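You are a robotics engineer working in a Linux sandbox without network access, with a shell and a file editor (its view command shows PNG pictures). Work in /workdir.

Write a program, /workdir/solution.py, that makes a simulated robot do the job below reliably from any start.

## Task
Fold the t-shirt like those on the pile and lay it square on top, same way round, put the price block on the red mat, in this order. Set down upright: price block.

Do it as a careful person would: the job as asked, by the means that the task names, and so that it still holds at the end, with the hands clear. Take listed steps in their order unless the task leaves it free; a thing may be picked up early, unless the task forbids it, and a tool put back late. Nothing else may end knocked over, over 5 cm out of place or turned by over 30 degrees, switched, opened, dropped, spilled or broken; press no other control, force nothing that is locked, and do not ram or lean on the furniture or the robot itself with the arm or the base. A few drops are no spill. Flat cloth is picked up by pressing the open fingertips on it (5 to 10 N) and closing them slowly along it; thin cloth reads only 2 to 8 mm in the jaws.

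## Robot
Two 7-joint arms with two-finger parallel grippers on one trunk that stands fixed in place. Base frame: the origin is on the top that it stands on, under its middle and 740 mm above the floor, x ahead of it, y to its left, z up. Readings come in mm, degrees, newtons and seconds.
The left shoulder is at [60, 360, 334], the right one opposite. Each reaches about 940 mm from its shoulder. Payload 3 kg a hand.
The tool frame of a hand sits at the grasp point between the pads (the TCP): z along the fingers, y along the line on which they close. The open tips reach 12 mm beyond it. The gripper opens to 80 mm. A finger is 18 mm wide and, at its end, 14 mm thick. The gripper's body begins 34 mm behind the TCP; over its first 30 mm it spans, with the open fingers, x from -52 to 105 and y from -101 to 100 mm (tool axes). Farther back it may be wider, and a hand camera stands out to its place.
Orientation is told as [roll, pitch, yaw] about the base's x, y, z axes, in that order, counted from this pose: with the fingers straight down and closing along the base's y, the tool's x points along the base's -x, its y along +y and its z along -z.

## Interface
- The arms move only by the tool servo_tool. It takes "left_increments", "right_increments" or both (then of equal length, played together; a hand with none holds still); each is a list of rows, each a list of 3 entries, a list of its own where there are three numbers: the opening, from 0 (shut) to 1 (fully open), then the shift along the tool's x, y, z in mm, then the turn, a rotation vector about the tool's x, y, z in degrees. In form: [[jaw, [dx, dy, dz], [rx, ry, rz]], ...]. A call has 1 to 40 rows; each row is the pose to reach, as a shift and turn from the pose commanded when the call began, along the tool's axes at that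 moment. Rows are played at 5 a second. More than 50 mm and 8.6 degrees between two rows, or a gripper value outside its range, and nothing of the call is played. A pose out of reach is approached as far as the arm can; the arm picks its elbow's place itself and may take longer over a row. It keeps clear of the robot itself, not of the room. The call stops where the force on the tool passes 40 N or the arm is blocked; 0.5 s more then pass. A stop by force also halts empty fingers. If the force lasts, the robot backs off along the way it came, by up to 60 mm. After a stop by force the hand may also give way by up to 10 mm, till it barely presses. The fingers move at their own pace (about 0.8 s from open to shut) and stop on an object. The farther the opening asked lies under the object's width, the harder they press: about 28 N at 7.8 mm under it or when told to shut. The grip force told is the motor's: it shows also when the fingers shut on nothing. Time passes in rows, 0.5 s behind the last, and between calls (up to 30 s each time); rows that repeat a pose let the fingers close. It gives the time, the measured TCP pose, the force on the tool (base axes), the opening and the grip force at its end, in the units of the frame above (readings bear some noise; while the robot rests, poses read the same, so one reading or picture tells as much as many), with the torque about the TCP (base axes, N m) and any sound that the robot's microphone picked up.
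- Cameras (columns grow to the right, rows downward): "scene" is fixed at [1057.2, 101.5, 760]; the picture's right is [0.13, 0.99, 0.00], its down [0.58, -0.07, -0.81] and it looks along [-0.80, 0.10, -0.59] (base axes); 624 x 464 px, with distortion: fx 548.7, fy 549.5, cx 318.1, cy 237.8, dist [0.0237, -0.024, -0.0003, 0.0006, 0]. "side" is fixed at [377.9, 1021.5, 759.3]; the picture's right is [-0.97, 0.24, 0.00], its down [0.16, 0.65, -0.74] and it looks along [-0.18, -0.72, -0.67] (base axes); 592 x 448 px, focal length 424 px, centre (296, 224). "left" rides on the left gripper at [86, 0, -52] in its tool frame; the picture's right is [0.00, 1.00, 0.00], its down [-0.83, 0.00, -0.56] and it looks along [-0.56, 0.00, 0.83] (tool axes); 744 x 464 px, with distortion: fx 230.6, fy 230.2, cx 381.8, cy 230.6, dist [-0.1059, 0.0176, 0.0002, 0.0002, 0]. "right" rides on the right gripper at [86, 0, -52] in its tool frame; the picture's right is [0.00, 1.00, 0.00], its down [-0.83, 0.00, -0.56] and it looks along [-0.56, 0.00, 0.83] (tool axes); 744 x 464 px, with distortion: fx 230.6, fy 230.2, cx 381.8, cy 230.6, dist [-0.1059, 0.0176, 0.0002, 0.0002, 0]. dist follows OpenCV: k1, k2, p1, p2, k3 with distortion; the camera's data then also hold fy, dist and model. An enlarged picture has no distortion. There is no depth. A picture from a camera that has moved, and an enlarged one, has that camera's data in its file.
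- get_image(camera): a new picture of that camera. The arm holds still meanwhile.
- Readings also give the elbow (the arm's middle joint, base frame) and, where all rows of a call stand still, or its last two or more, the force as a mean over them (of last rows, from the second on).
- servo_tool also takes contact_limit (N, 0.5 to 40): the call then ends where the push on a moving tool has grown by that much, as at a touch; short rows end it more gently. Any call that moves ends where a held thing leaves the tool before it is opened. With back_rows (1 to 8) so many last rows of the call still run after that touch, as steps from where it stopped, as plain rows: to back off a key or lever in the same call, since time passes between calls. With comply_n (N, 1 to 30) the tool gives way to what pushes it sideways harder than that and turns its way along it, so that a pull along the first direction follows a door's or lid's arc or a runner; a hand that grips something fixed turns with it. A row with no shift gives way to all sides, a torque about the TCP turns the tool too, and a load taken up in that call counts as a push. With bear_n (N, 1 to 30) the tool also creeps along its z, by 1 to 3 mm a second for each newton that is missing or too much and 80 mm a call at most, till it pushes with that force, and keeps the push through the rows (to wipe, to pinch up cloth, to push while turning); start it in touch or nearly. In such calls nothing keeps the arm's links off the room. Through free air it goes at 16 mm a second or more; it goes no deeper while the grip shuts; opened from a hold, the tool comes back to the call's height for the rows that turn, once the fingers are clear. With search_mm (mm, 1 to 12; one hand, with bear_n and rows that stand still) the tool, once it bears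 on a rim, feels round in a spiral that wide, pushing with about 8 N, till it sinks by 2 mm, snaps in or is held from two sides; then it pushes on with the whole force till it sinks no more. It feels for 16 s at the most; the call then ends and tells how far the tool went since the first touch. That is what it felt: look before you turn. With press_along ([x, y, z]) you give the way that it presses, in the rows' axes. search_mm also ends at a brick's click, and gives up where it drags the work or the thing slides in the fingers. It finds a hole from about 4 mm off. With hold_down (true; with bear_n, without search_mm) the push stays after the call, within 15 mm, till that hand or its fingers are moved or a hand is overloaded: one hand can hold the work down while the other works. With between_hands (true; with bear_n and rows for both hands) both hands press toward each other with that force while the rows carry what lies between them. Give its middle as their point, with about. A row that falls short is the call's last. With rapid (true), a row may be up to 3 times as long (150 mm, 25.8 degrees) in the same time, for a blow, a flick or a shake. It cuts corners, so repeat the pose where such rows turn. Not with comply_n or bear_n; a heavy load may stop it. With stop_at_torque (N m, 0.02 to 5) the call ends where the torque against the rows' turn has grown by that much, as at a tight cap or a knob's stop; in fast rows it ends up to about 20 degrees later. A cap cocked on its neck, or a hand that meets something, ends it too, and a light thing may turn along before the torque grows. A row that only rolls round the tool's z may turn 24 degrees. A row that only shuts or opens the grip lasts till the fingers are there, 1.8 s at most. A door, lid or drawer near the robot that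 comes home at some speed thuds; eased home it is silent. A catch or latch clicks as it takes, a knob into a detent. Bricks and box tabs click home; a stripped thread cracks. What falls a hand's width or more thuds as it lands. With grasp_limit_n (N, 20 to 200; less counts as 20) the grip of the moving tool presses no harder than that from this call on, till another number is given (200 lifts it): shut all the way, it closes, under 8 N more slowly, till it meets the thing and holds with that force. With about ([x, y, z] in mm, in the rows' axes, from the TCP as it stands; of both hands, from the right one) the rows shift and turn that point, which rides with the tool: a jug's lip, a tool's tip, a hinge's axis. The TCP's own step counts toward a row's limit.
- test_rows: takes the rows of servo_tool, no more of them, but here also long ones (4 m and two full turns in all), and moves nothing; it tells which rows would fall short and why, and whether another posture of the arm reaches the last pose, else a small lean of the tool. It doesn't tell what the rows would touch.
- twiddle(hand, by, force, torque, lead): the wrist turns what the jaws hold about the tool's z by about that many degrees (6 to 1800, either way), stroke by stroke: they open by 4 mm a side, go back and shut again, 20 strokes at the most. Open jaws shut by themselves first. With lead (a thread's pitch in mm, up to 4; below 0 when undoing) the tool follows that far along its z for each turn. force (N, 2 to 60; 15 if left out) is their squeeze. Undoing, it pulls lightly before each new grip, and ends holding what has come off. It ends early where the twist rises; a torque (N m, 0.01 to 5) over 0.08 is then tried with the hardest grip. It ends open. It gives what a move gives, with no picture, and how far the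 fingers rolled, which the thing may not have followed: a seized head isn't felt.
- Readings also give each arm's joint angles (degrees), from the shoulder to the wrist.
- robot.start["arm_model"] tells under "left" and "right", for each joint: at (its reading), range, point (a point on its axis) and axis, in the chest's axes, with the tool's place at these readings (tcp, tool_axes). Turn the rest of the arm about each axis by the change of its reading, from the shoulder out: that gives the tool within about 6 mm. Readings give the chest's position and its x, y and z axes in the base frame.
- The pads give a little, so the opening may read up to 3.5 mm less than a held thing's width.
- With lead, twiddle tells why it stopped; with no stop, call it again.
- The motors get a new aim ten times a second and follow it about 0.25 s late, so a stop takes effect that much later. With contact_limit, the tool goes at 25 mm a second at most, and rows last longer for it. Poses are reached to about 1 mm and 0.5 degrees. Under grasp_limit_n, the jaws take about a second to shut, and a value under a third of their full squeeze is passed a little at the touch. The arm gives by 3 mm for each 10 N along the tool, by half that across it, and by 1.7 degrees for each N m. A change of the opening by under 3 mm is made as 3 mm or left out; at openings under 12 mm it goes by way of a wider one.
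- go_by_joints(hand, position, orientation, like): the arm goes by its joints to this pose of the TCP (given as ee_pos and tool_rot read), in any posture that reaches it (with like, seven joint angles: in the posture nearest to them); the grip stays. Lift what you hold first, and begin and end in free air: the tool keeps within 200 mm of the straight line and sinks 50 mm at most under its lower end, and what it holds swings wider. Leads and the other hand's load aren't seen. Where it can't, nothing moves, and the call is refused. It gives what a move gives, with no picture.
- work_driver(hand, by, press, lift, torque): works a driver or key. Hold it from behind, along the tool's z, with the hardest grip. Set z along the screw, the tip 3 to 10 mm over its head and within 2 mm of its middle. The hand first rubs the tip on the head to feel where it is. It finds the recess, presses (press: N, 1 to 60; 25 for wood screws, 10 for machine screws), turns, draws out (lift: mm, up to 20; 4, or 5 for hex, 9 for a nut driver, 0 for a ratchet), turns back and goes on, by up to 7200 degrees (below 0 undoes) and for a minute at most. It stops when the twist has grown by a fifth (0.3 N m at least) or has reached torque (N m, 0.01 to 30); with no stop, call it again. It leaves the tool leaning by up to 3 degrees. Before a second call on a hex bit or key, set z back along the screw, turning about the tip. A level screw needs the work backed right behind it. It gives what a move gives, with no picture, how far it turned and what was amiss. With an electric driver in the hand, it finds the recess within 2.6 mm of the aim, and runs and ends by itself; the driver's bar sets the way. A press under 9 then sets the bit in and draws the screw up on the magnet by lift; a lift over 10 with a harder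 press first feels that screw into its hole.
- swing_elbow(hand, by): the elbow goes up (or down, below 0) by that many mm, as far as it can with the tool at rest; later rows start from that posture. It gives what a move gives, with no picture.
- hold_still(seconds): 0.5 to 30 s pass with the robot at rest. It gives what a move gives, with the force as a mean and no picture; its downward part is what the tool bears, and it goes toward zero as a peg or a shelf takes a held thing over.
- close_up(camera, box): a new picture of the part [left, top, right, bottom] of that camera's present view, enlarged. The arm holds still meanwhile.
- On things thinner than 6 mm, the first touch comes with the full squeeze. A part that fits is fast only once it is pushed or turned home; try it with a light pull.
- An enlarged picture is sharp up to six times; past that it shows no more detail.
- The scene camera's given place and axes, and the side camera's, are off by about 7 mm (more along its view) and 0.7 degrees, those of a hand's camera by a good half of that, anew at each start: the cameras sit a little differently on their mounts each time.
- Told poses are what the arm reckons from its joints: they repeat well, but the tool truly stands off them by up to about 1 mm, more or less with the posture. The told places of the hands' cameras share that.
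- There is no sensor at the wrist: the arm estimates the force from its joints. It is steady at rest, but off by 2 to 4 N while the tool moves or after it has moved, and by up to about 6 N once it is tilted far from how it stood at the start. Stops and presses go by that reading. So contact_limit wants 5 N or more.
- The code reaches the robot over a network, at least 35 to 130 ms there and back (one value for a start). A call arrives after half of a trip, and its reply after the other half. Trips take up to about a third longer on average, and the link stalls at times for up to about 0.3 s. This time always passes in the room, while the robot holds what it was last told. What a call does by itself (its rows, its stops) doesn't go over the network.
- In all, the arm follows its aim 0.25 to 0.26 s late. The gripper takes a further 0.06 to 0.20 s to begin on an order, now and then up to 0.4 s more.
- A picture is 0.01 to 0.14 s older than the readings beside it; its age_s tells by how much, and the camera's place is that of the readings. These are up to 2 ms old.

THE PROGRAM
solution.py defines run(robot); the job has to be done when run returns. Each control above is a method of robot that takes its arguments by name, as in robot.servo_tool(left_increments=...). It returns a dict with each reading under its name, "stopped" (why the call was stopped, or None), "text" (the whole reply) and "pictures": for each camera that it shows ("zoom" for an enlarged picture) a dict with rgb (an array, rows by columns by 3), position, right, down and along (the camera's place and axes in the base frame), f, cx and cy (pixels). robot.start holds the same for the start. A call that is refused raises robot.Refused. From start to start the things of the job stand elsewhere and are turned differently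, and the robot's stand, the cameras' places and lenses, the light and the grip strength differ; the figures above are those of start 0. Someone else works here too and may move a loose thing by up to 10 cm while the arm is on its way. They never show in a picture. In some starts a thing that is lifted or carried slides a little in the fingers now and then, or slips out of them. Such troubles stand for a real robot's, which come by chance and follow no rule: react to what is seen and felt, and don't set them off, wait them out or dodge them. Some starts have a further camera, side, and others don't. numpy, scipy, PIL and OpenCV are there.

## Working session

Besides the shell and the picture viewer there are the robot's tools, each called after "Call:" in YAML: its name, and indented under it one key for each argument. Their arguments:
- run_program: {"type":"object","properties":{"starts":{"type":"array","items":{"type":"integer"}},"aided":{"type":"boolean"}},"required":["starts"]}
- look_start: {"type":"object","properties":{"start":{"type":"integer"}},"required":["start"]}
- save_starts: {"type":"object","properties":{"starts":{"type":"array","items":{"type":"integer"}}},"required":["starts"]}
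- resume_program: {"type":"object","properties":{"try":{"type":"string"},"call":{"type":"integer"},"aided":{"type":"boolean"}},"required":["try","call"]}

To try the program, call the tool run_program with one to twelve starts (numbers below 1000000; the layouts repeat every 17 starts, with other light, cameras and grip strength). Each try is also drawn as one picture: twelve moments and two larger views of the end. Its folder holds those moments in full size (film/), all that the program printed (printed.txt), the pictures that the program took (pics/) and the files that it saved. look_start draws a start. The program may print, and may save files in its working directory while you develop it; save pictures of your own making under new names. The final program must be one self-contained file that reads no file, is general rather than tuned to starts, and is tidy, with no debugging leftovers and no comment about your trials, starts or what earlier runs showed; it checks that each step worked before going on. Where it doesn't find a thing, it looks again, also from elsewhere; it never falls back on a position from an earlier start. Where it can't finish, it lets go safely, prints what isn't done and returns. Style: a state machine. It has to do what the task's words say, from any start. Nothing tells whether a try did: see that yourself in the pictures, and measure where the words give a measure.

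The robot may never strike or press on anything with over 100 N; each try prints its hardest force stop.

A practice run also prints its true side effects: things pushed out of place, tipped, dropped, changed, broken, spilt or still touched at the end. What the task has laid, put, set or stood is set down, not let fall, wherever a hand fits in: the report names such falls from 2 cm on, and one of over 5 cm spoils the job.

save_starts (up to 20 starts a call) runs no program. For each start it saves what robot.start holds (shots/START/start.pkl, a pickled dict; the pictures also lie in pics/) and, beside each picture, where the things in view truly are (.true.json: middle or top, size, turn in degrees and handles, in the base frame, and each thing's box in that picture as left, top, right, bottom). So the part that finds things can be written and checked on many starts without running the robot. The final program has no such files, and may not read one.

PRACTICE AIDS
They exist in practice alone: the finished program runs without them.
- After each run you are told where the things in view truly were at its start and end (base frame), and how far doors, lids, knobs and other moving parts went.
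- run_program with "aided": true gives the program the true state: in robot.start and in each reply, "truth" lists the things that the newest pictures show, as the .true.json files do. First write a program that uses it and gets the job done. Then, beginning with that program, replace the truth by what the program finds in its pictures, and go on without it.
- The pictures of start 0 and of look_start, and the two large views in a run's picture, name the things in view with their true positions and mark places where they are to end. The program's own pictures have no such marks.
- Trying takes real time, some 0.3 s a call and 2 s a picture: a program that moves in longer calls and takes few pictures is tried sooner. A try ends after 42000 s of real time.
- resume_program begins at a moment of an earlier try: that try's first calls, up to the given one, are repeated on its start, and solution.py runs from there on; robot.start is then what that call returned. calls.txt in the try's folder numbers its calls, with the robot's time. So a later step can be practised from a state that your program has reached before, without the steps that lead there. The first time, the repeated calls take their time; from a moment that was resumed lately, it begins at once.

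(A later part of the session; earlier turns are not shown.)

View /tmp/s.png

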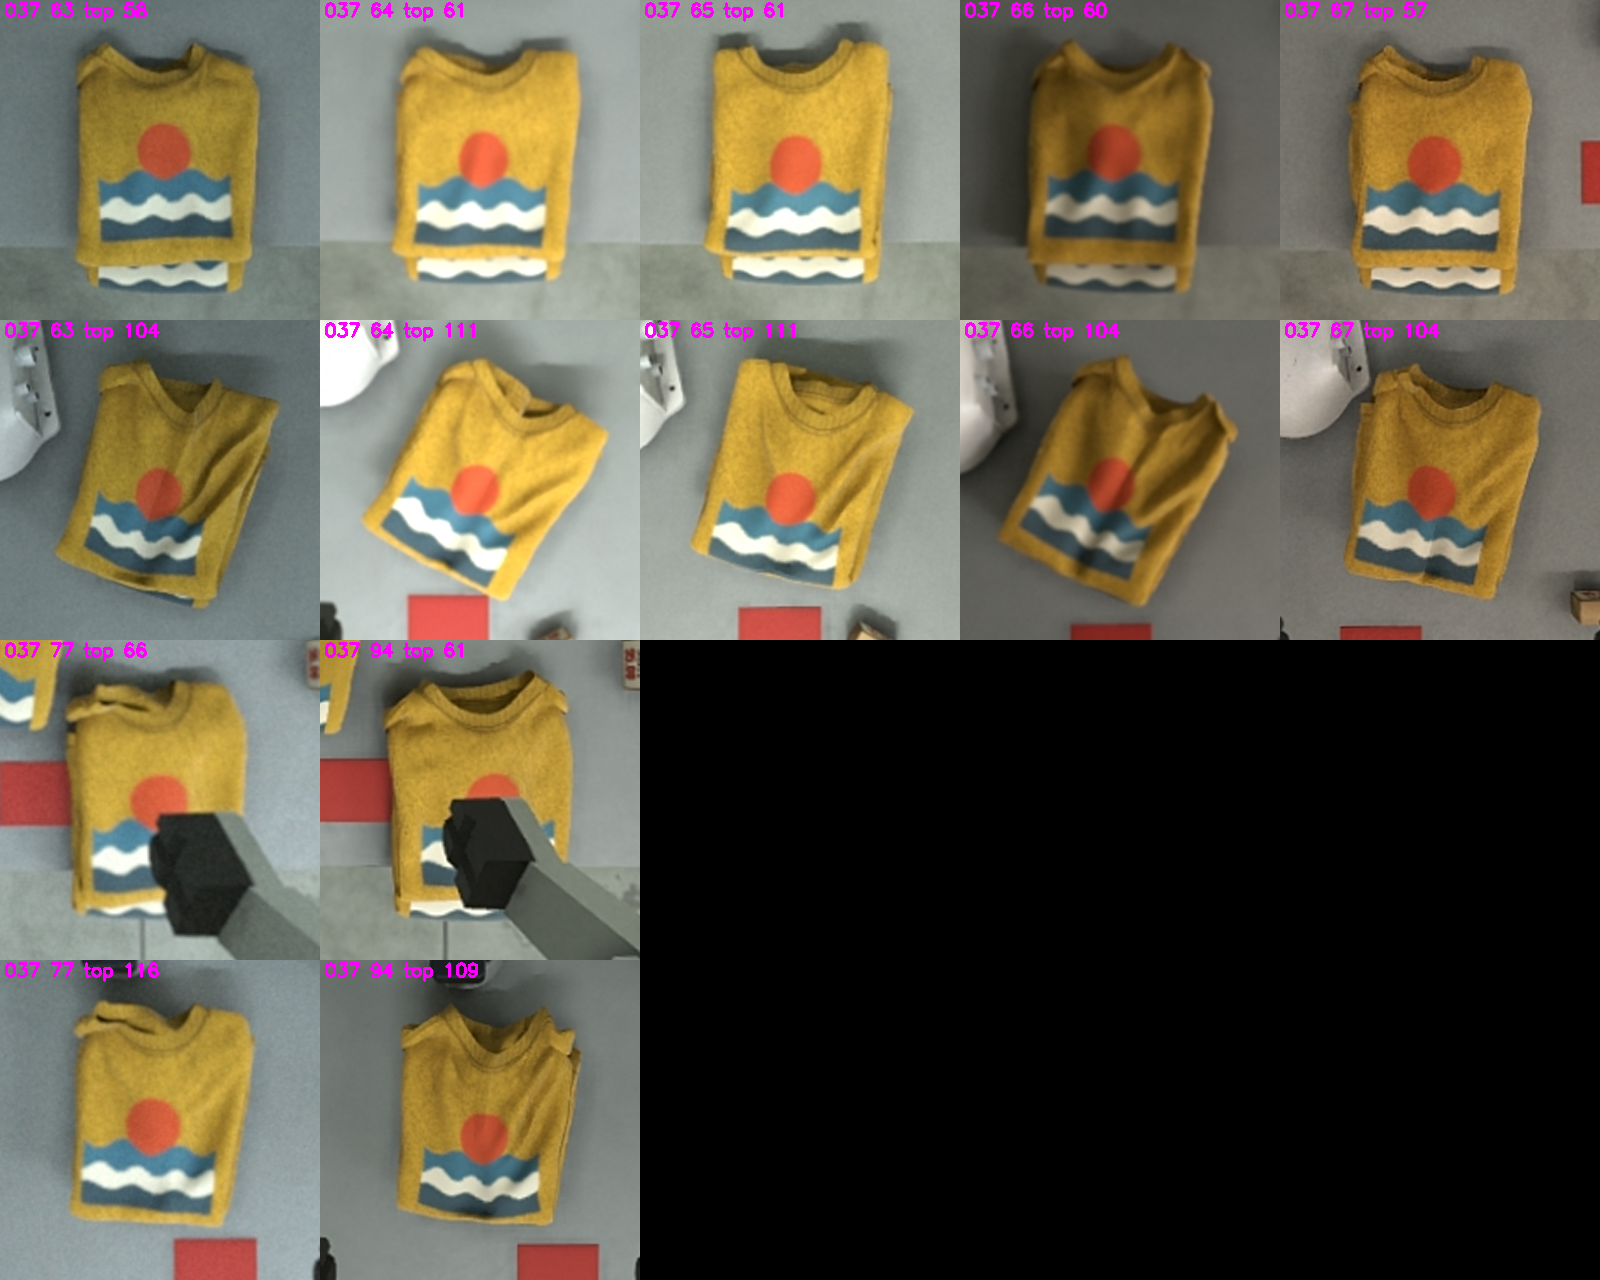

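```bash
cd /workdir && wc -l src/*.py && cat mk.sh && cat src/00_head.py src/10_arm.py
```

```text
   86 src/00_head.py
  150 src/10_arm.py
  285 src/20_body.py
  114 src/30_picture.py
  260 src/40_find.py
   61 src/45_slab.py
  510 src/50_job.py
  359 src/60_pile.py
 1825 total
#!/bin/sh
# usage: mk.sh dev/file.py  -> builds solution.py from the library and an experiment
cd /workdir; cat src/[0-8]*.py dev/devtools.py "$@" > solution.py; python3 -m py_compile solution.py; rm -rf __pycache__
"""Fold a crumpled t-shirt, lay it on the pile, then put the price block on the red mat.

Lengths are in mm and angles in degrees, in the robot's base frame, unless said otherwise.
"""
import collections
import contextlib
import itertools

import cv2
import numpy as np
from scipy import ndimage, optimize
from scipy.spatial.transform import Rotation

HANDS = ("left", "right")
SIDE = {"left": 1, "right": -1}
OTHER = {"left": "right", "right": "left"}
UP = np.array([0.0, 0.0, 1.0])
POINTING_DOWN = np.diag([-1.0, 1.0, -1.0])
FINGERTIP = 12.0

SHIRT_WIDTH, SHIRT_LENGTH = 315.0, 425.0
FOLDED_WIDTH, FOLDED_LENGTH = 189.0, 229.0
WORKSPACE_SIDES = (-730.0, 1200.0)
WIDEST_TABLE = 930.0
BLOCK_SIZE = (56.0, 28.0, 36.0)
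MAT_SIZE = (100.0, 70.0, 3.0)


class Setback(Exception):
    """A step did not work out; the state machine decides how to go on."""


class NoRoom(Setback):
    """The arms cannot make a move without touching something; nothing has moved."""


class Missed(Setback):
    """A grip took nothing, and all lies as it did."""


def unit(v):
    v = np.asarray(v, float)
    return v / (np.linalg.norm(v) + 1e-12)


def heading(v):
    return float(np.degrees(np.arctan2(v[1], v[0])))


def direction(angle):
    return np.array([np.cos(np.radians(angle)), np.sin(np.radians(angle))])


def leftward(v):
    return np.array([-v[1], v[0]])


def wrap(angle, period=360.0):
    return (angle + period / 2) % period - period / 2


def at(xy, z):
    return np.array([xy[0], xy[1], z], float)


def turn(axis, angle):
    return Rotation.from_rotvec(unit(axis) * np.radians(angle)).as_matrix()


def tool(yaw, pitch=0.0, roll=0.0):
    """Tool axes. The camera faces `yaw`; a positive pitch swings the fingers back, toward its mount."""
    return Rotation.from_euler("xyz", [roll, pitch, yaw], degrees=True).as_matrix() @ POINTING_DOWN


def jaws_along_x(side, tilt=0.0, swing=0.0, yaw=0.0):
    """Tool axes that close along x, with the camera mounted on `side` (+1 is left).

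    `tilt` turns the fingers toward the robot, `swing` turns them to the left between the pads.
    """
    return turn(UP, yaw) @ turn([0, 1, 0], tilt) @ turn([1, 0, 0], swing) @ tool(-90 * side)


def tool_angles(axes):
    return Rotation.from_matrix(axes @ POINTING_DOWN).as_euler("xyz", degrees=True)


# ---------------------------------------------------------------------------- arm model

class Arm:
    """Kinematics and a sphere model of one arm; all methods take a batch of postures."""

    def __init__(self, model, chest, chest_axes):
        frame = np.array(chest_axes, float).T
        self.zero = np.array(model["at"], float)
        self.low, self.high = np.array(model["range"], float).T
        self.points = np.array(model["point"]) @ frame.T + chest
        self.axes = np.array([unit(a) for a in model["axis"]]) @ frame.T
        self.tcp = frame @ model["tcp"] + chest
        self.tool_axes = Rotation.from_matrix(frame @ np.array(model["tool_axes"]).T).as_matrix()
        self.cross = np.array([np.cross(np.eye(3), a) for a in self.axes])
        self.base = self.points[0, :2]
        self._place_spheres()

    def _place_spheres(self):
        p, a = self.points, self.axes
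        upper = p[2] - p[1]
        fore = a[4] * ((p[4] - p[3]) @ a[4])

        def in_tool(x, y, z):
            return self.tcp + self.tool_axes @ [x, y, z]

        spheres = [(0, at(self.base, 60), 76), (0, at(self.base - [55, 0], 20), 88), (0, at(self.base, 140), 66),
                   (1, at(self.base, 220), 72), (1, p[1] + 55 * a[1], 68), (1, p[1] - 55 * a[1], 68),
                   (2, p[1] + 0.35 * upper, 68), (2, p[1] + 0.6 * upper, 60), (3, p[1] + 0.85 * upper, 62),
                   (3, p[3] + 48 * a[3], 60), (3, p[3] - 48 * a[3], 60),
                   (4, p[4] - 0.85 * fore, 62), (4, p[4] - 0.65 * fore, 58), (5, p[4] - 0.45 * fore, 66)]
        for s in (-1, 1):
            spheres += [(5, p[4] - 0.22 * fore + s * 45 * a[5], 48), (5, p[4] + s * 42 * a[5], 56)]
        spheres += [(6, in_tool(0, 0, -245), 50), (6, in_tool(0, 0, -190), 50), (7, in_tool(0, 0, -130), 62)]
        self.first_hand_sphere = len(spheres)
        spheres += [(7, in_tool(0, y, -66), 34) for y in (-78, -40, 0, 40, 78)]
        spheres += [(7, in_tool(-35, 0, -55), 22), (7, in_tool(50, 0, -62), 18), (7, in_tool(88, 0, -54), 20),
                    (7, in_tool(0, 0, -18), 17)]
        self.link = np.array([s[0] for s in spheres])
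        self.centres = np.array([s[1] for s in spheres])
        self.radii = np.array([s[2] for s in spheres], float)

    def _links(self, q):
        angle = np.radians(q - self.zero)[:, :, None, None]
        spin = np.eye(3) + np.sin(angle) * self.cross + (1 - np.cos(angle)) * (self.cross @ self.cross)
        shift = self.points - np.einsum("njab,jb->nja", spin, self.points)
        rot, pos = np.empty((len(q), 8, 3, 3)), np.zeros((len(q), 8, 3))
        rot[:, 0] = np.eye(3)
        for j in range(7):
            pos[:, j + 1] = pos[:, j] + np.einsum("nab,nb->na", rot[:, j], shift[:, j])
            rot[:, j + 1] = rot[:, j] @ spin[:, j]
        return rot, pos

    def pose(self, q):
        rot, pos = self._links(q)
        return rot[:, 7] @ self.tcp + pos[:, 7], rot[:, 7] @ self.tool_axes

    def spheres(self, q):
        rot, pos = self._links(q)
        return np.einsum("nsab,sb->nsa", rot[:, self.link], self.centres) + pos[:, self.link]

    def step(self, q, position, axes, limit=25.0):
        """One least-squares step toward a pose, as the servo takes it; also gives the miss before it."""
        rot, pos = self._links(q)
        tcp = rot[:, 7] @ self.tcp + pos[:, 7]
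        joint_axes = np.einsum("njab,jb->nja", rot[:, :7], self.axes)
        joint_points = np.einsum("njab,jb->nja", rot[:, :7], self.points) + pos[:, :7]
        jac = np.concatenate([np.cross(joint_axes, tcp[:, None] - joint_points) / 300, joint_axes], 2)
        twist = Rotation.from_matrix(axes @ (rot[:, 7] @ self.tool_axes).transpose(0, 2, 1)).as_rotvec()
        error = np.concatenate([(position - tcp) / 300, twist], 1)
        gram = jac.transpose(0, 2, 1) @ jac + 1e-4 * np.eye(6)
        dq = np.degrees(jac @ np.linalg.solve(gram, error[:, :, None]))[:, :, 0]
        dq *= np.minimum(1, limit / (np.abs(dq).max(1, keepdims=True) + 1e-9))
        return np.clip(q + dq, self.low, self.high), 300 * np.linalg.norm(error, axis=1)

    def seeds(self, position):
        """Postures from which to search for a pose: the elbow up, and swung to either side."""
        sign = np.sign(self.axes[0, 2])
        bearing = sign * heading(position[:2] - self.base)
        return np.array([[bearing + swing, -15, -swing, 135, wrist, 55, -45] for swing, wrist in
                         ((0, 0), (-30, 0), (30, 0), (-60, 0), (60, 0), (-30, 70), (30, -70))], float)

    def solve(self, q, position, axes):
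        """Postures that reach the poses, found from the postures q, and by how much they miss."""
        q = np.clip(q, self.low, self.high)
        now = self.pose(q)[1]
        local = now.transpose(0, 2, 1) @ axes
        roll = np.degrees(np.arctan2(local[:, 1, 0] - local[:, 0, 1], local[:, 0, 0] + local[:, 1, 1]))
        middle = (self.low[6] + self.high[6]) / 2
        q[:, 6] = middle + wrap(q[:, 6] + roll * np.sign(self.axes[6] @ self.tool_axes[:, 2]) - middle)
        for _ in range(14):
            q, miss = self.step(q, position, axes)
        return q, miss

    def follow(self, q, positions, axes):
        """Postures along paths of poses (batch by row), and the worst miss on each."""
        postures = []
        for k in range(positions.shape[1]):
            q, _ = self.step(q, positions[:, k], axes[:, k])
            q, _ = self.step(q, positions[:, k], axes[:, k])
            postures.append(q)
        postures = np.stack(postures, 1)
        reached = self.pose(postures.reshape(-1, 7))[0].reshape(positions.shape)
        return postures, np.linalg.norm(reached - positions, axis=2).max(1)


def distances(a, b):
    """Between all points of two sets, for a batch of such pairs."""
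    square = (a ** 2).sum(2)[:, :, None] + (b ** 2).sum(2)[:, None] - 2 * a @ b.transpose(0, 2, 1)
    return np.sqrt(np.maximum(square, 0))


class Room:
    """Clearances of the arms from themselves, the trunk, the walls, the table and the pile."""

    TRUNK = np.array([[0, 0, 15, 46], [25, 0, 80, 32], [-20, 0, 80, 36], [-75, 0, 80, 36]]
                     + [[-0.22 * z, 0, z, 22] for z in range(120, 1000, 40)], float)

    def __init__(self, arms):
        self.arms = arms
        self.back_wall = -200.0
        self.pile, self.pile_top = None, 0.0
        self.front_edge = np.inf

    def clearance(self, hand, q):
        """Least free distance of each posture; near a joint's limit, a degree counts as 3 mm."""
        arm = self.arms[hand]
        centres, radii = arm.spheres(q), arm.radii
        moving, wrist = arm.link >= 2, arm.link >= 5
        c, r = centres[:, moving], radii[moving]
        gaps = [(distances(c, self.TRUNK[None, :, :3]) - r[:, None] - self.TRUNK[:, 3]).min((1, 2)),
                (c[:, :, 0] - r).min(1) - self.back_wall,
                (c[:, :, 1] - r).min(1) - WORKSPACE_SIDES[0],
                WORKSPACE_SIDES[1] - (c[:, :, 1] + r).max(1),
                3 * (np.hypot(np.maximum(c[:, :-1, 0] - self.front_edge, 0), np.maximum(c[:, :-1, 2], 0)) - r[:-1]).min(1),
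                3 * np.minimum(q - arm.low, arm.high - q).min(1)]
        foot = arm.link <= 1
        gaps.append((distances(centres[:, wrist], centres[:, foot]) - radii[wrist, None] - radii[foot]).min((1, 2)))
        if self.pile is not None:
            outside = np.dstack([np.abs(self.pile.local(c[:, :, :2])) - [FOLDED_LENGTH / 2, FOLDED_WIDTH / 2],
                                 c[:, :, 2] - self.pile_top])
            gaps.append(2 * (np.linalg.norm(np.maximum(outside, 0), axis=2) - r).min(1))
        return np.min(gaps, 0)

    def between(self, q):
        """Least free distance between the two arms, beyond the margin that the robot itself keeps."""
        left, right = self.arms["left"], self.arms["right"]
        a, b = left.spheres(q["left"]), right.spheres(q["right"])
        return (distances(a, b) - left.radii[:, None] - right.radii).min((1, 2)) - 20
```

```bash
cd /workdir && cat src/20_body.py src/30_picture.py
```

```text
# ---------------------------------------------------------------------------- motion

class Way:
    """A waypoint of one hand. What is left out stays as it was; `step` is the travel per row."""

    def __init__(self, position=None, axes=None, jaw=None, step=45.0, rows=1):
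        self.position = None if position is None else np.array(position, float)
        self.axes, self.jaw, self.step, self.rows = axes, jaw, step, rows


def filled(ways, position, axes, jaw):
    """The waypoints with nothing left out."""
    full = []
    for way in ways:
        position = position if way.position is None else way.position
        axes = axes if way.axes is None else way.axes
        jaw = jaw if way.jaw is None else way.jaw
        full.append(Way(position, axes, jaw, way.step, way.rows))
    return full


def rows_needed(a, b, step=None, spin=7.5):
    angle = np.degrees(Rotation.from_matrix(a.axes.T @ b.axes).magnitude())
    return int(np.ceil(max(np.linalg.norm(b.position - a.position) / (step or b.step), angle / spin, 1)))


def sampled(ways, counts):
    """Positions, axes and openings of the rows that lead through the waypoints, from the first on."""
    positions, axes, jaws = [], [], []
    for a, b, count in zip(ways, ways[1:], counts):
        share = np.arange(1, count + 1)[:, None] / count
        twist = Rotation.from_matrix(a.axes.T @ b.axes).as_rotvec()
        positions.append(a.position + share * (b.position - a.position))
        axes.append(a.axes @ Rotation.from_rotvec(share * twist).as_matrix())
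        jaws += [b.jaw] * count
    return np.concatenate(positions), np.concatenate(axes), jaws


Ranking = collections.namedtuple("Ranking", "option postures clearance cost")


class Plan:
    """For each hand that takes part: the option chosen, its waypoints and the postures along them."""

    def __init__(self, option, ways, postures, clearance):
        self.option, self.ways, self.postures, self.clearance = option, ways, postures, clearance

    def part(self, first, last=None):
        return {hand: ways[first:last] for hand, ways in self.ways.items()}


class Body:
    """The robot's two arms: readings, planned moves and pictures."""

    AMPLE, TIGHTEST = 35.0, -14.0

    def __init__(self, robot):
        self.robot = robot
        self.reading = dict(robot.start)
        chest = np.array(self.reading["chest position"], float)
        self.arms = {h: Arm(robot.start["arm_model"][h], chest, self.reading["chest axes"]) for h in HANDS}
        self.room = Room(self.arms)
        self.jaw = {h: 1.0 if self.gap(h) > 20 else 0.0 for h in HANDS}
        self.aim = {h: None for h in HANDS}

    def position(self, hand):
        return np.array(self.reading[hand + "_ee_pos"], float)

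    def axes(self, hand):
        roll, pitch, yaw = self.reading[hand + "_tool_rot"]
        return tool(yaw, pitch, roll)

    def posture(self, hand):
        return np.array(self.reading[hand + "_joint angles"], float)

    def gap(self, hand):
        return self.reading[hand + "_finger_gap"]

    def grip(self, hand):
        return self.reading[hand + "_grip_force"]

    def force(self, hand):
        return np.array(self.reading[hand + "_contact_force"], float)

    def here(self, hand):
        """The pose last commanded; after a stop, the measured one."""
        position, axes = self.aim[hand] or (self.position(hand), self.axes(hand))
        return Way(position, axes, self.jaw[hand])

    def call(self, control, **arguments):
        try:
            reply = getattr(self.robot, control)(**arguments)
        except self.robot.Refused as refusal:
            raise NoRoom("the robot refused a call: %s" % refusal) from None
        self.reading.update(reply)
        return reply

    def holds(self, hand):
        return self.jaw[hand] == 0 and 0.6 < self.gap(hand) < 65

    def wait(self, seconds):
        self.call("hold_still", seconds=seconds)

    def move(self, ways, may_stop=False, **options):
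        """Plays the hands' waypoints in step with each other. Tells whether they were played to the end."""
        length = max(len(w) for w in ways.values())
        full = {}
        for hand, given in ways.items():
            now = self.here(hand)
            full[hand] = [now] + filled(list(given) + [Way()] * (length - len(given)), now.position, now.axes, now.jaw)
        counts = [max(max(rows_needed(w[k], w[k + 1]), w[k + 1].rows) for w in full.values()) for k in range(length)]
        paths = {hand: sampled(w, counts) for hand, w in full.items()}
        for first in range(0, sum(counts), 40):
            rows, part = {}, slice(first, first + 40)
            for hand, (positions, axes, jaws) in paths.items():
                now = self.here(hand)
                shifts = (positions[part] - now.position) @ now.axes
                turns = Rotation.from_matrix(now.axes.T @ axes[part]).as_rotvec(degrees=True)
                rows[hand + "_increments"] = [[float(j), s.tolist(), t.tolist()]
                                              for j, s, t in zip(jaws[part], shifts, turns)]
            stopped = self.call("servo_tool", **rows, **options)["stopped"]
            for hand, (positions, axes, jaws) in paths.items():
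                self.aim[hand], self.jaw[hand] = (positions[part][-1], axes[part][-1]), jaws[part][-1]
            if "bear_n" not in options and max(np.linalg.norm(self.aim[h][0] - self.position(h)) for h in paths) > 15:
                stopped = stopped or "a hand fell short of its pose"
            if stopped or "bear_n" in options:
                self.aim.update(dict.fromkeys(paths))
            if stopped and not may_stop:
                raise Setback(stopped)
            if stopped:
                return False
        return True

    def spin_by(self, hand, angle, rows):
        """Turns a tool that points down about the vertical, in longer rows than other turns may take."""
        now = self.here(hand)
        sense = now.axes[2, 2]
        shares = list(np.arange(1, rows + 1) / rows) + [1.0] * 4
        increments = [[float(now.jaw), [0, 0, 0], [0, 0, float(np.sign(sense) * angle * share)]] for share in shares]
        self.aim[hand] = None
        stopped = self.call("servo_tool", **{hand + "_increments": increments})["stopped"]
        if stopped:
            raise Setback(stopped)

    def plan(self, options, costs=None, placed=()):
        """Picks, for each hand, the list of waypoints and the posture that keep clearest.

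        Hands in `placed` go on from where they are; the others begin at their first waypoint in any posture.
        A hand that takes no part is reckoned to be at rest, unless it holds something or the others are placed.
        """
        full = {}
        for hand, lists in options.items():
            now = self.here(hand)
            full[hand] = [filled(([now] if hand in placed else ways[:1]) + list(ways), now.position, now.axes, now.jaw)
                          for ways in lists]
        everything = [ways for lists in full.values() for ways in lists]
        counts = [max(rows_needed(w[k], w[k + 1], 40.0, 15.0) for w in everything) for k in range(len(everything[0]) - 1)]
        ranked = {}
        for hand in HANDS:
            if hand in full:
                ranked[hand] = self._rank(hand, full[hand], counts, (costs or {}).get(hand), hand in placed)
            else:
                still = self.posture(hand) if placed or self.holds(hand) else self.rest_posture(hand)
                ranked[hand] = Ranking([None], np.tile(still, (1, sum(counts), 1)), np.array([self.AMPLE]), np.zeros(1))
        _, clearance, picks = max((self._partner(ranked, "left", k, 60) for k in range(len(ranked["left"].cost[:60]))),
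                                  key=lambda pair: pair[0])
        for hand in HANDS * 2:
            _, clearance, picks = self._partner(ranked, hand, picks[hand], 400)
        option = {hand: ranked[hand].option[picks[hand]] for hand in options}
        plan = Plan(option, {hand: options[hand][option[hand]] for hand in options},
                    {hand: ranked[hand].postures[picks[hand]] for hand in options}, clearance)
        explain(self, "", plan)
        if plan.clearance < self.TIGHTEST:
            raise NoRoom("the arms have no room for the move")
        return plan

    def _rank(self, hand, lists, counts, costs, placed):
        arm = self.arms[hand]
        paths = [sampled(ways, counts) for ways in lists]
        seeds = self.posture(hand)[None] if placed else arm.seeds(lists[0][0].position)
        index = np.repeat(np.arange(len(lists)), len(seeds))
        positions, axes = np.array([p[0] for p in paths])[index], np.array([p[1] for p in paths])[index]
        q = np.tile(seeds, (len(lists), 1))
        if not placed:
            q, _ = arm.solve(q, positions[:, 0], axes[:, 0])
        postures, miss = arm.follow(q, positions, axes)
        clear = self.room.clearance(hand, postures.reshape(-1, 7)).reshape(len(index), -1).min(1)
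        jerk = np.abs(np.diff(postures, axis=1)).max((1, 2), initial=0.0)
        clear = np.minimum(clear, self.AMPLE) - np.where(miss > 3, 50 + miss, 0) - 2 * np.maximum(jerk - 18, 0)
        cost = 0.02 * np.abs(postures[:, 0] - self.posture(hand)).max(1)
        if costs is not None:
            cost = cost + np.array(costs, float)[index]
        order = np.argsort(cost - clear)
        return Ranking(index[order], postures[order], clear[order], cost[order])

    def _partner(self, ranked, hand, pick, count):
        """Of the other hand's first `count` paths, the best one to go with a path of this hand."""
        mine, theirs = ranked[hand], ranked[OTHER[hand]]
        paths = theirs.postures[:count]
        apart = self.room.between({hand: np.tile(mine.postures[pick], (len(paths), 1)), OTHER[hand]: paths.reshape(-1, 7)})
        clear = np.minimum(apart.reshape(len(paths), -1).min(1), np.minimum(theirs.clearance[:count], mine.clearance[pick]))
        score = clear - theirs.cost[:count] - mine.cost[pick]
        best = np.argmax(score)
        return score[best], clear[best], {hand: pick, OTHER[hand]: best}

    def _sweep(self, hand, a, b, other, floor, apart):
        """By how much the way by the joints between two postures is tighter than it has to be."""
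        q = np.linspace(a, b, 16)
        clear = np.minimum(self.room.clearance(hand, q), 2 * (self.arms[hand].pose(q)[0][:, 2] - floor) + self.AMPLE)
        return min(clear.min() - np.clip(min(clear[0], clear[-1]), 0, 20),
                   self.room.between({hand: q, OTHER[hand]: other[None]}).min() - apart)

    def _route(self, hand, now, goal, other, apart):
        """The postures that lead from one to another with the most room, and the margin that they leave."""
        arm = self.arms[hand]
        if np.abs(goal - now).max() < 1.5:
            return 0.0, []
        ends = arm.pose(np.array([now, goal]))[0]
        floor = min(ends[:, 2].min(), 130)
        best = (self._sweep(hand, now, goal, other, floor, apart), [goal])
        if best[0] > -6:
            return best
        lifted = [arm.solve(q[None].copy(), at(p + 60 * unit(at(p[:2] - arm.base, 0)), max(p[2] + 100, 280)),
                            arm.pose(q[None])[1])[0][0] for q, p in zip((now, goal), ends)]
        rest = self.rest_posture(hand)
        for stops in ([lifted[0]], [lifted[1]], lifted, [rest], [lifted[0], rest, lifted[1]]):
            chain = [now] + stops + [goal]
            margin = min(self._sweep(hand, a, b, other, floor, apart) for a, b in zip(chain, chain[1:]))
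            if margin > best[0]:
                best = (margin, stops + [goal])
            if margin > -6:
                break
        return best

    def rest_posture(self, hand):
        """The arm straight ahead of its own base, the hand high and clear of the middle."""
        arm = self.arms[hand]
        position = at(arm.base + [400, 0], 360)
        return arm.solve(arm.seeds(position)[:1], position, tool(0))[0][0]

    def _legs(self, goals, roundabout):
        """Moves of one arm at a time that lead to the goals, in an order that leaves the arms room."""
        now = {h: self.posture(h) for h in HANDS}
        apart = min(25, *(self.room.between({h: q.get(h, now[h])[None] for h in HANDS})[0] for q in (now, goals)))
        orders = [[(a, goals.get(a)), (b, goals.get(b))] for a, b in (HANDS, HANDS[::-1])]
        orders += [[(b, self.rest_posture(b))] + order for order, b in zip(orders, HANDS[::-1])]
        orders += [[(a, self.rest_posture(a))] + order for order, a in zip(orders[2:], HANDS)]
        best = None
        for order in orders[4 if roundabout else 0:]:
            postures, margin, legs = dict(now), 0.0, []
            for hand, goal in order:
                if goal is not None and (hand in goals or not self.holds(hand)):
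                    room, stops = self._route(hand, postures[hand], goal, postures[OTHER[hand]], apart)
                    postures[hand], margin, legs = goal, min(margin, room), legs + [(hand, q) for q in stops]
            if best is None or margin > best[0]:
                best = (margin, legs)
            if margin > -6:
                break
        return best[1]

    def travel(self, goals, roundabout=False):
        """Takes arms by their joints to postures; where the robot finds no way, by way of rest."""
        for hand, q in self._legs(goals, roundabout):
            position, axes = (value[0] for value in self.arms[hand].pose(q[None]))
            self.aim[hand] = None
            try:
                stopped = self.call("go_by_joints", hand=hand, position=position.tolist(),
                                    orientation=tool_angles(axes).tolist(), like=q.tolist())["stopped"]
            except NoRoom as refusal:
                print("REFUSED", refusal, hand, self.posture(hand), q)
                if not roundabout:
                    return self.travel(goals, True)
                stopped = not self.move({hand: [Way(position, axes)]}, may_stop=True)
            if stopped:
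                raise Setback("the %s arm was stopped on its way" % hand)

    def rest(self, *hands):
        self.travel({hand: self.rest_posture(hand) for hand in hands})

    def begin(self, plan):
        """Takes the plan's hands to its start; an empty hand that has no part in it goes to rest."""
        goals = {hand: self.rest_posture(hand) for hand in HANDS if not self.holds(hand)}
        self.travel({**goals, **{hand: postures[0] for hand, postures in plan.postures.items()}})


# ---------------------------------------------------------------------------- pictures

class Picture:
    """A picture with its camera's geometry. `grey` is the colour of the table top in this camera."""

    def __init__(self, data, grey=None):
        self.rgb = np.asarray(data["rgb"], np.float32)
        self.position = np.array(data["position"], float)
        self.frame = np.array([data["right"], data["down"], data["along"]], float)
        self.focal = np.array([data["f"], data.get("fy", data["f"])])
        self.centre = np.array([data["cx"], data["cy"]])
        self.dist = np.array(data.get("dist", np.zeros(5)), float)
        self.grey = self._table_colour() if grey is None else grey

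    def _table_colour(self):
        points = Grid((60, 400), (-700, 800), 10).points(0)
        colours = self.sample(self.rgb, points)[self.sees(points)]
        if len(colours) < 50:
            colours = self.rgb.reshape(-1, 3)[::50]
        spread = np.ptp(colours, axis=1) / (colours.sum(1) + 1)
        return np.median(colours[spread <= np.percentile(spread, 60)], axis=0) + 1

    def project(self, points):
        """Pixels of points; those behind the camera or far off its axis land outside the picture."""
        local = (np.asarray(points, float) - self.position) @ self.frame.T
        depth = np.maximum(local[..., 2], 1e-3)
        x, y = local[..., 0] / depth, local[..., 1] / depth
        r2 = x * x + y * y
        k1, k2, p1, p2, k3 = self.dist
        scale = 1 + r2 * (k1 + r2 * (k2 + r2 * k3))
        bent = np.stack([x * scale + 2 * p1 * x * y + p2 * (r2 + 2 * x * x),
                         y * scale + p1 * (r2 + 2 * y * y) + 2 * p2 * x * y], -1)
        widest = 1.5 * ((self.centre / self.focal) ** 2).sum()
        return np.where((r2 < widest)[..., None], bent * self.focal + self.centre, -1e4)

    def sees(self, points):
        pixels = self.project(points)
        return ((pixels > 1) & (pixels < np.array(self.rgb.shape[1::-1]) - 2)).all(-1)

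    def sample(self, image, points):
        """The values that an image of the picture's size has at a 2-D array of points in the room."""
        pixels = self.project(points).astype(np.float32)
        return cv2.remap(np.asarray(image, np.float32), pixels[..., 0], pixels[..., 1], cv2.INTER_LINEAR)

    def colours(self, points=None):
        return Colours((self.rgb if points is None else self.sample(self.rgb, points)) / self.grey)


class Colours:
    """Sorts the pixels of a white-balanced image by colour; the table top has a brightness of 1."""

    def __init__(self, image):
        image = cv2.GaussianBlur(image.astype(np.float32), (0, 0), 0.7)
        self.brightness = image.mean(2)
        r, g, b = np.moveaxis(image / (image.sum(2, keepdims=True) + 0.06), 2, 0)
        hue = self.hue = (g - b) / np.maximum(r - b, 0.01)
        self.yellow = (r - b > 0.2) & (hue > 0.54) & (hue < 0.76)
        self.wood = (r - b > 0.12) & (hue > 0.33) & (hue <= 0.54)
        self.tan = (r - b > 0.1) & (hue > 0.33) & (hue < 0.8)
        self.red = (r - b > 0.2) & (hue <= 0.33)
        self.blue = (b - r > 0.055) & (g - r > 0.03) & (self.brightness > 0.3)
        self.print = self.red | self.blue
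        self.cloth = self.yellow | self.print | (self.wood & grown(self.red, 3))


class Grid:
    """A raster of a level rectangle: rows run along x, columns along y."""

    def __init__(self, x_range, y_range, cell=2.0):
        self.origin, self.cell = np.array([x_range[0], y_range[0]], float), cell
        self.xy = np.stack(np.meshgrid(np.arange(*x_range, cell), np.arange(*y_range, cell), indexing="ij"), -1)

    def points(self, z):
        return np.dstack([self.xy, np.full(self.xy.shape[:2], float(z))])

    def outline(self, mask):
        contours = cv2.findContours(mask.astype(np.uint8), cv2.RETR_EXTERNAL, cv2.CHAIN_APPROX_NONE)[0]
        return self.origin + self.cell * max(contours, key=len)[:, 0, ::-1]

    def lookup(self, mask, xy):
        index = np.round((np.asarray(xy) - self.origin) / self.cell).astype(int)
        inside = ((index >= 0) & (index < mask.shape)).all(-1)
        index = np.clip(index, 0, np.array(mask.shape) - 1)
        return mask[index[..., 0], index[..., 1]] * inside


def disc(radius):
    return cv2.getStructuringElement(cv2.MORPH_ELLIPSE, (2 * int(radius) + 1,) * 2)


def grown(mask, radius):
    return cv2.dilate(mask.astype(np.uint8), disc(radius)) > 0


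def opened(mask, radius):
    return cv2.morphologyEx(mask.astype(np.uint8), cv2.MORPH_OPEN, disc(radius)) > 0


def closed(mask, radius):
    return cv2.morphologyEx(mask.astype(np.uint8), cv2.MORPH_CLOSE, disc(radius)) > 0


def pieces(mask, least=1):
    """The connected pieces of a mask, the largest first."""
    labels, count = ndimage.label(mask)
    sizes = np.bincount(labels.ravel(), minlength=count + 1)[1:]
    return [labels == k + 1 for k in np.argsort(-sizes) if sizes[k] >= least]


def largest(mask):
    labels, count = ndimage.label(mask)
    return labels == 1 + np.argmax(np.bincount(labels.ravel(), minlength=2)[1:])
```

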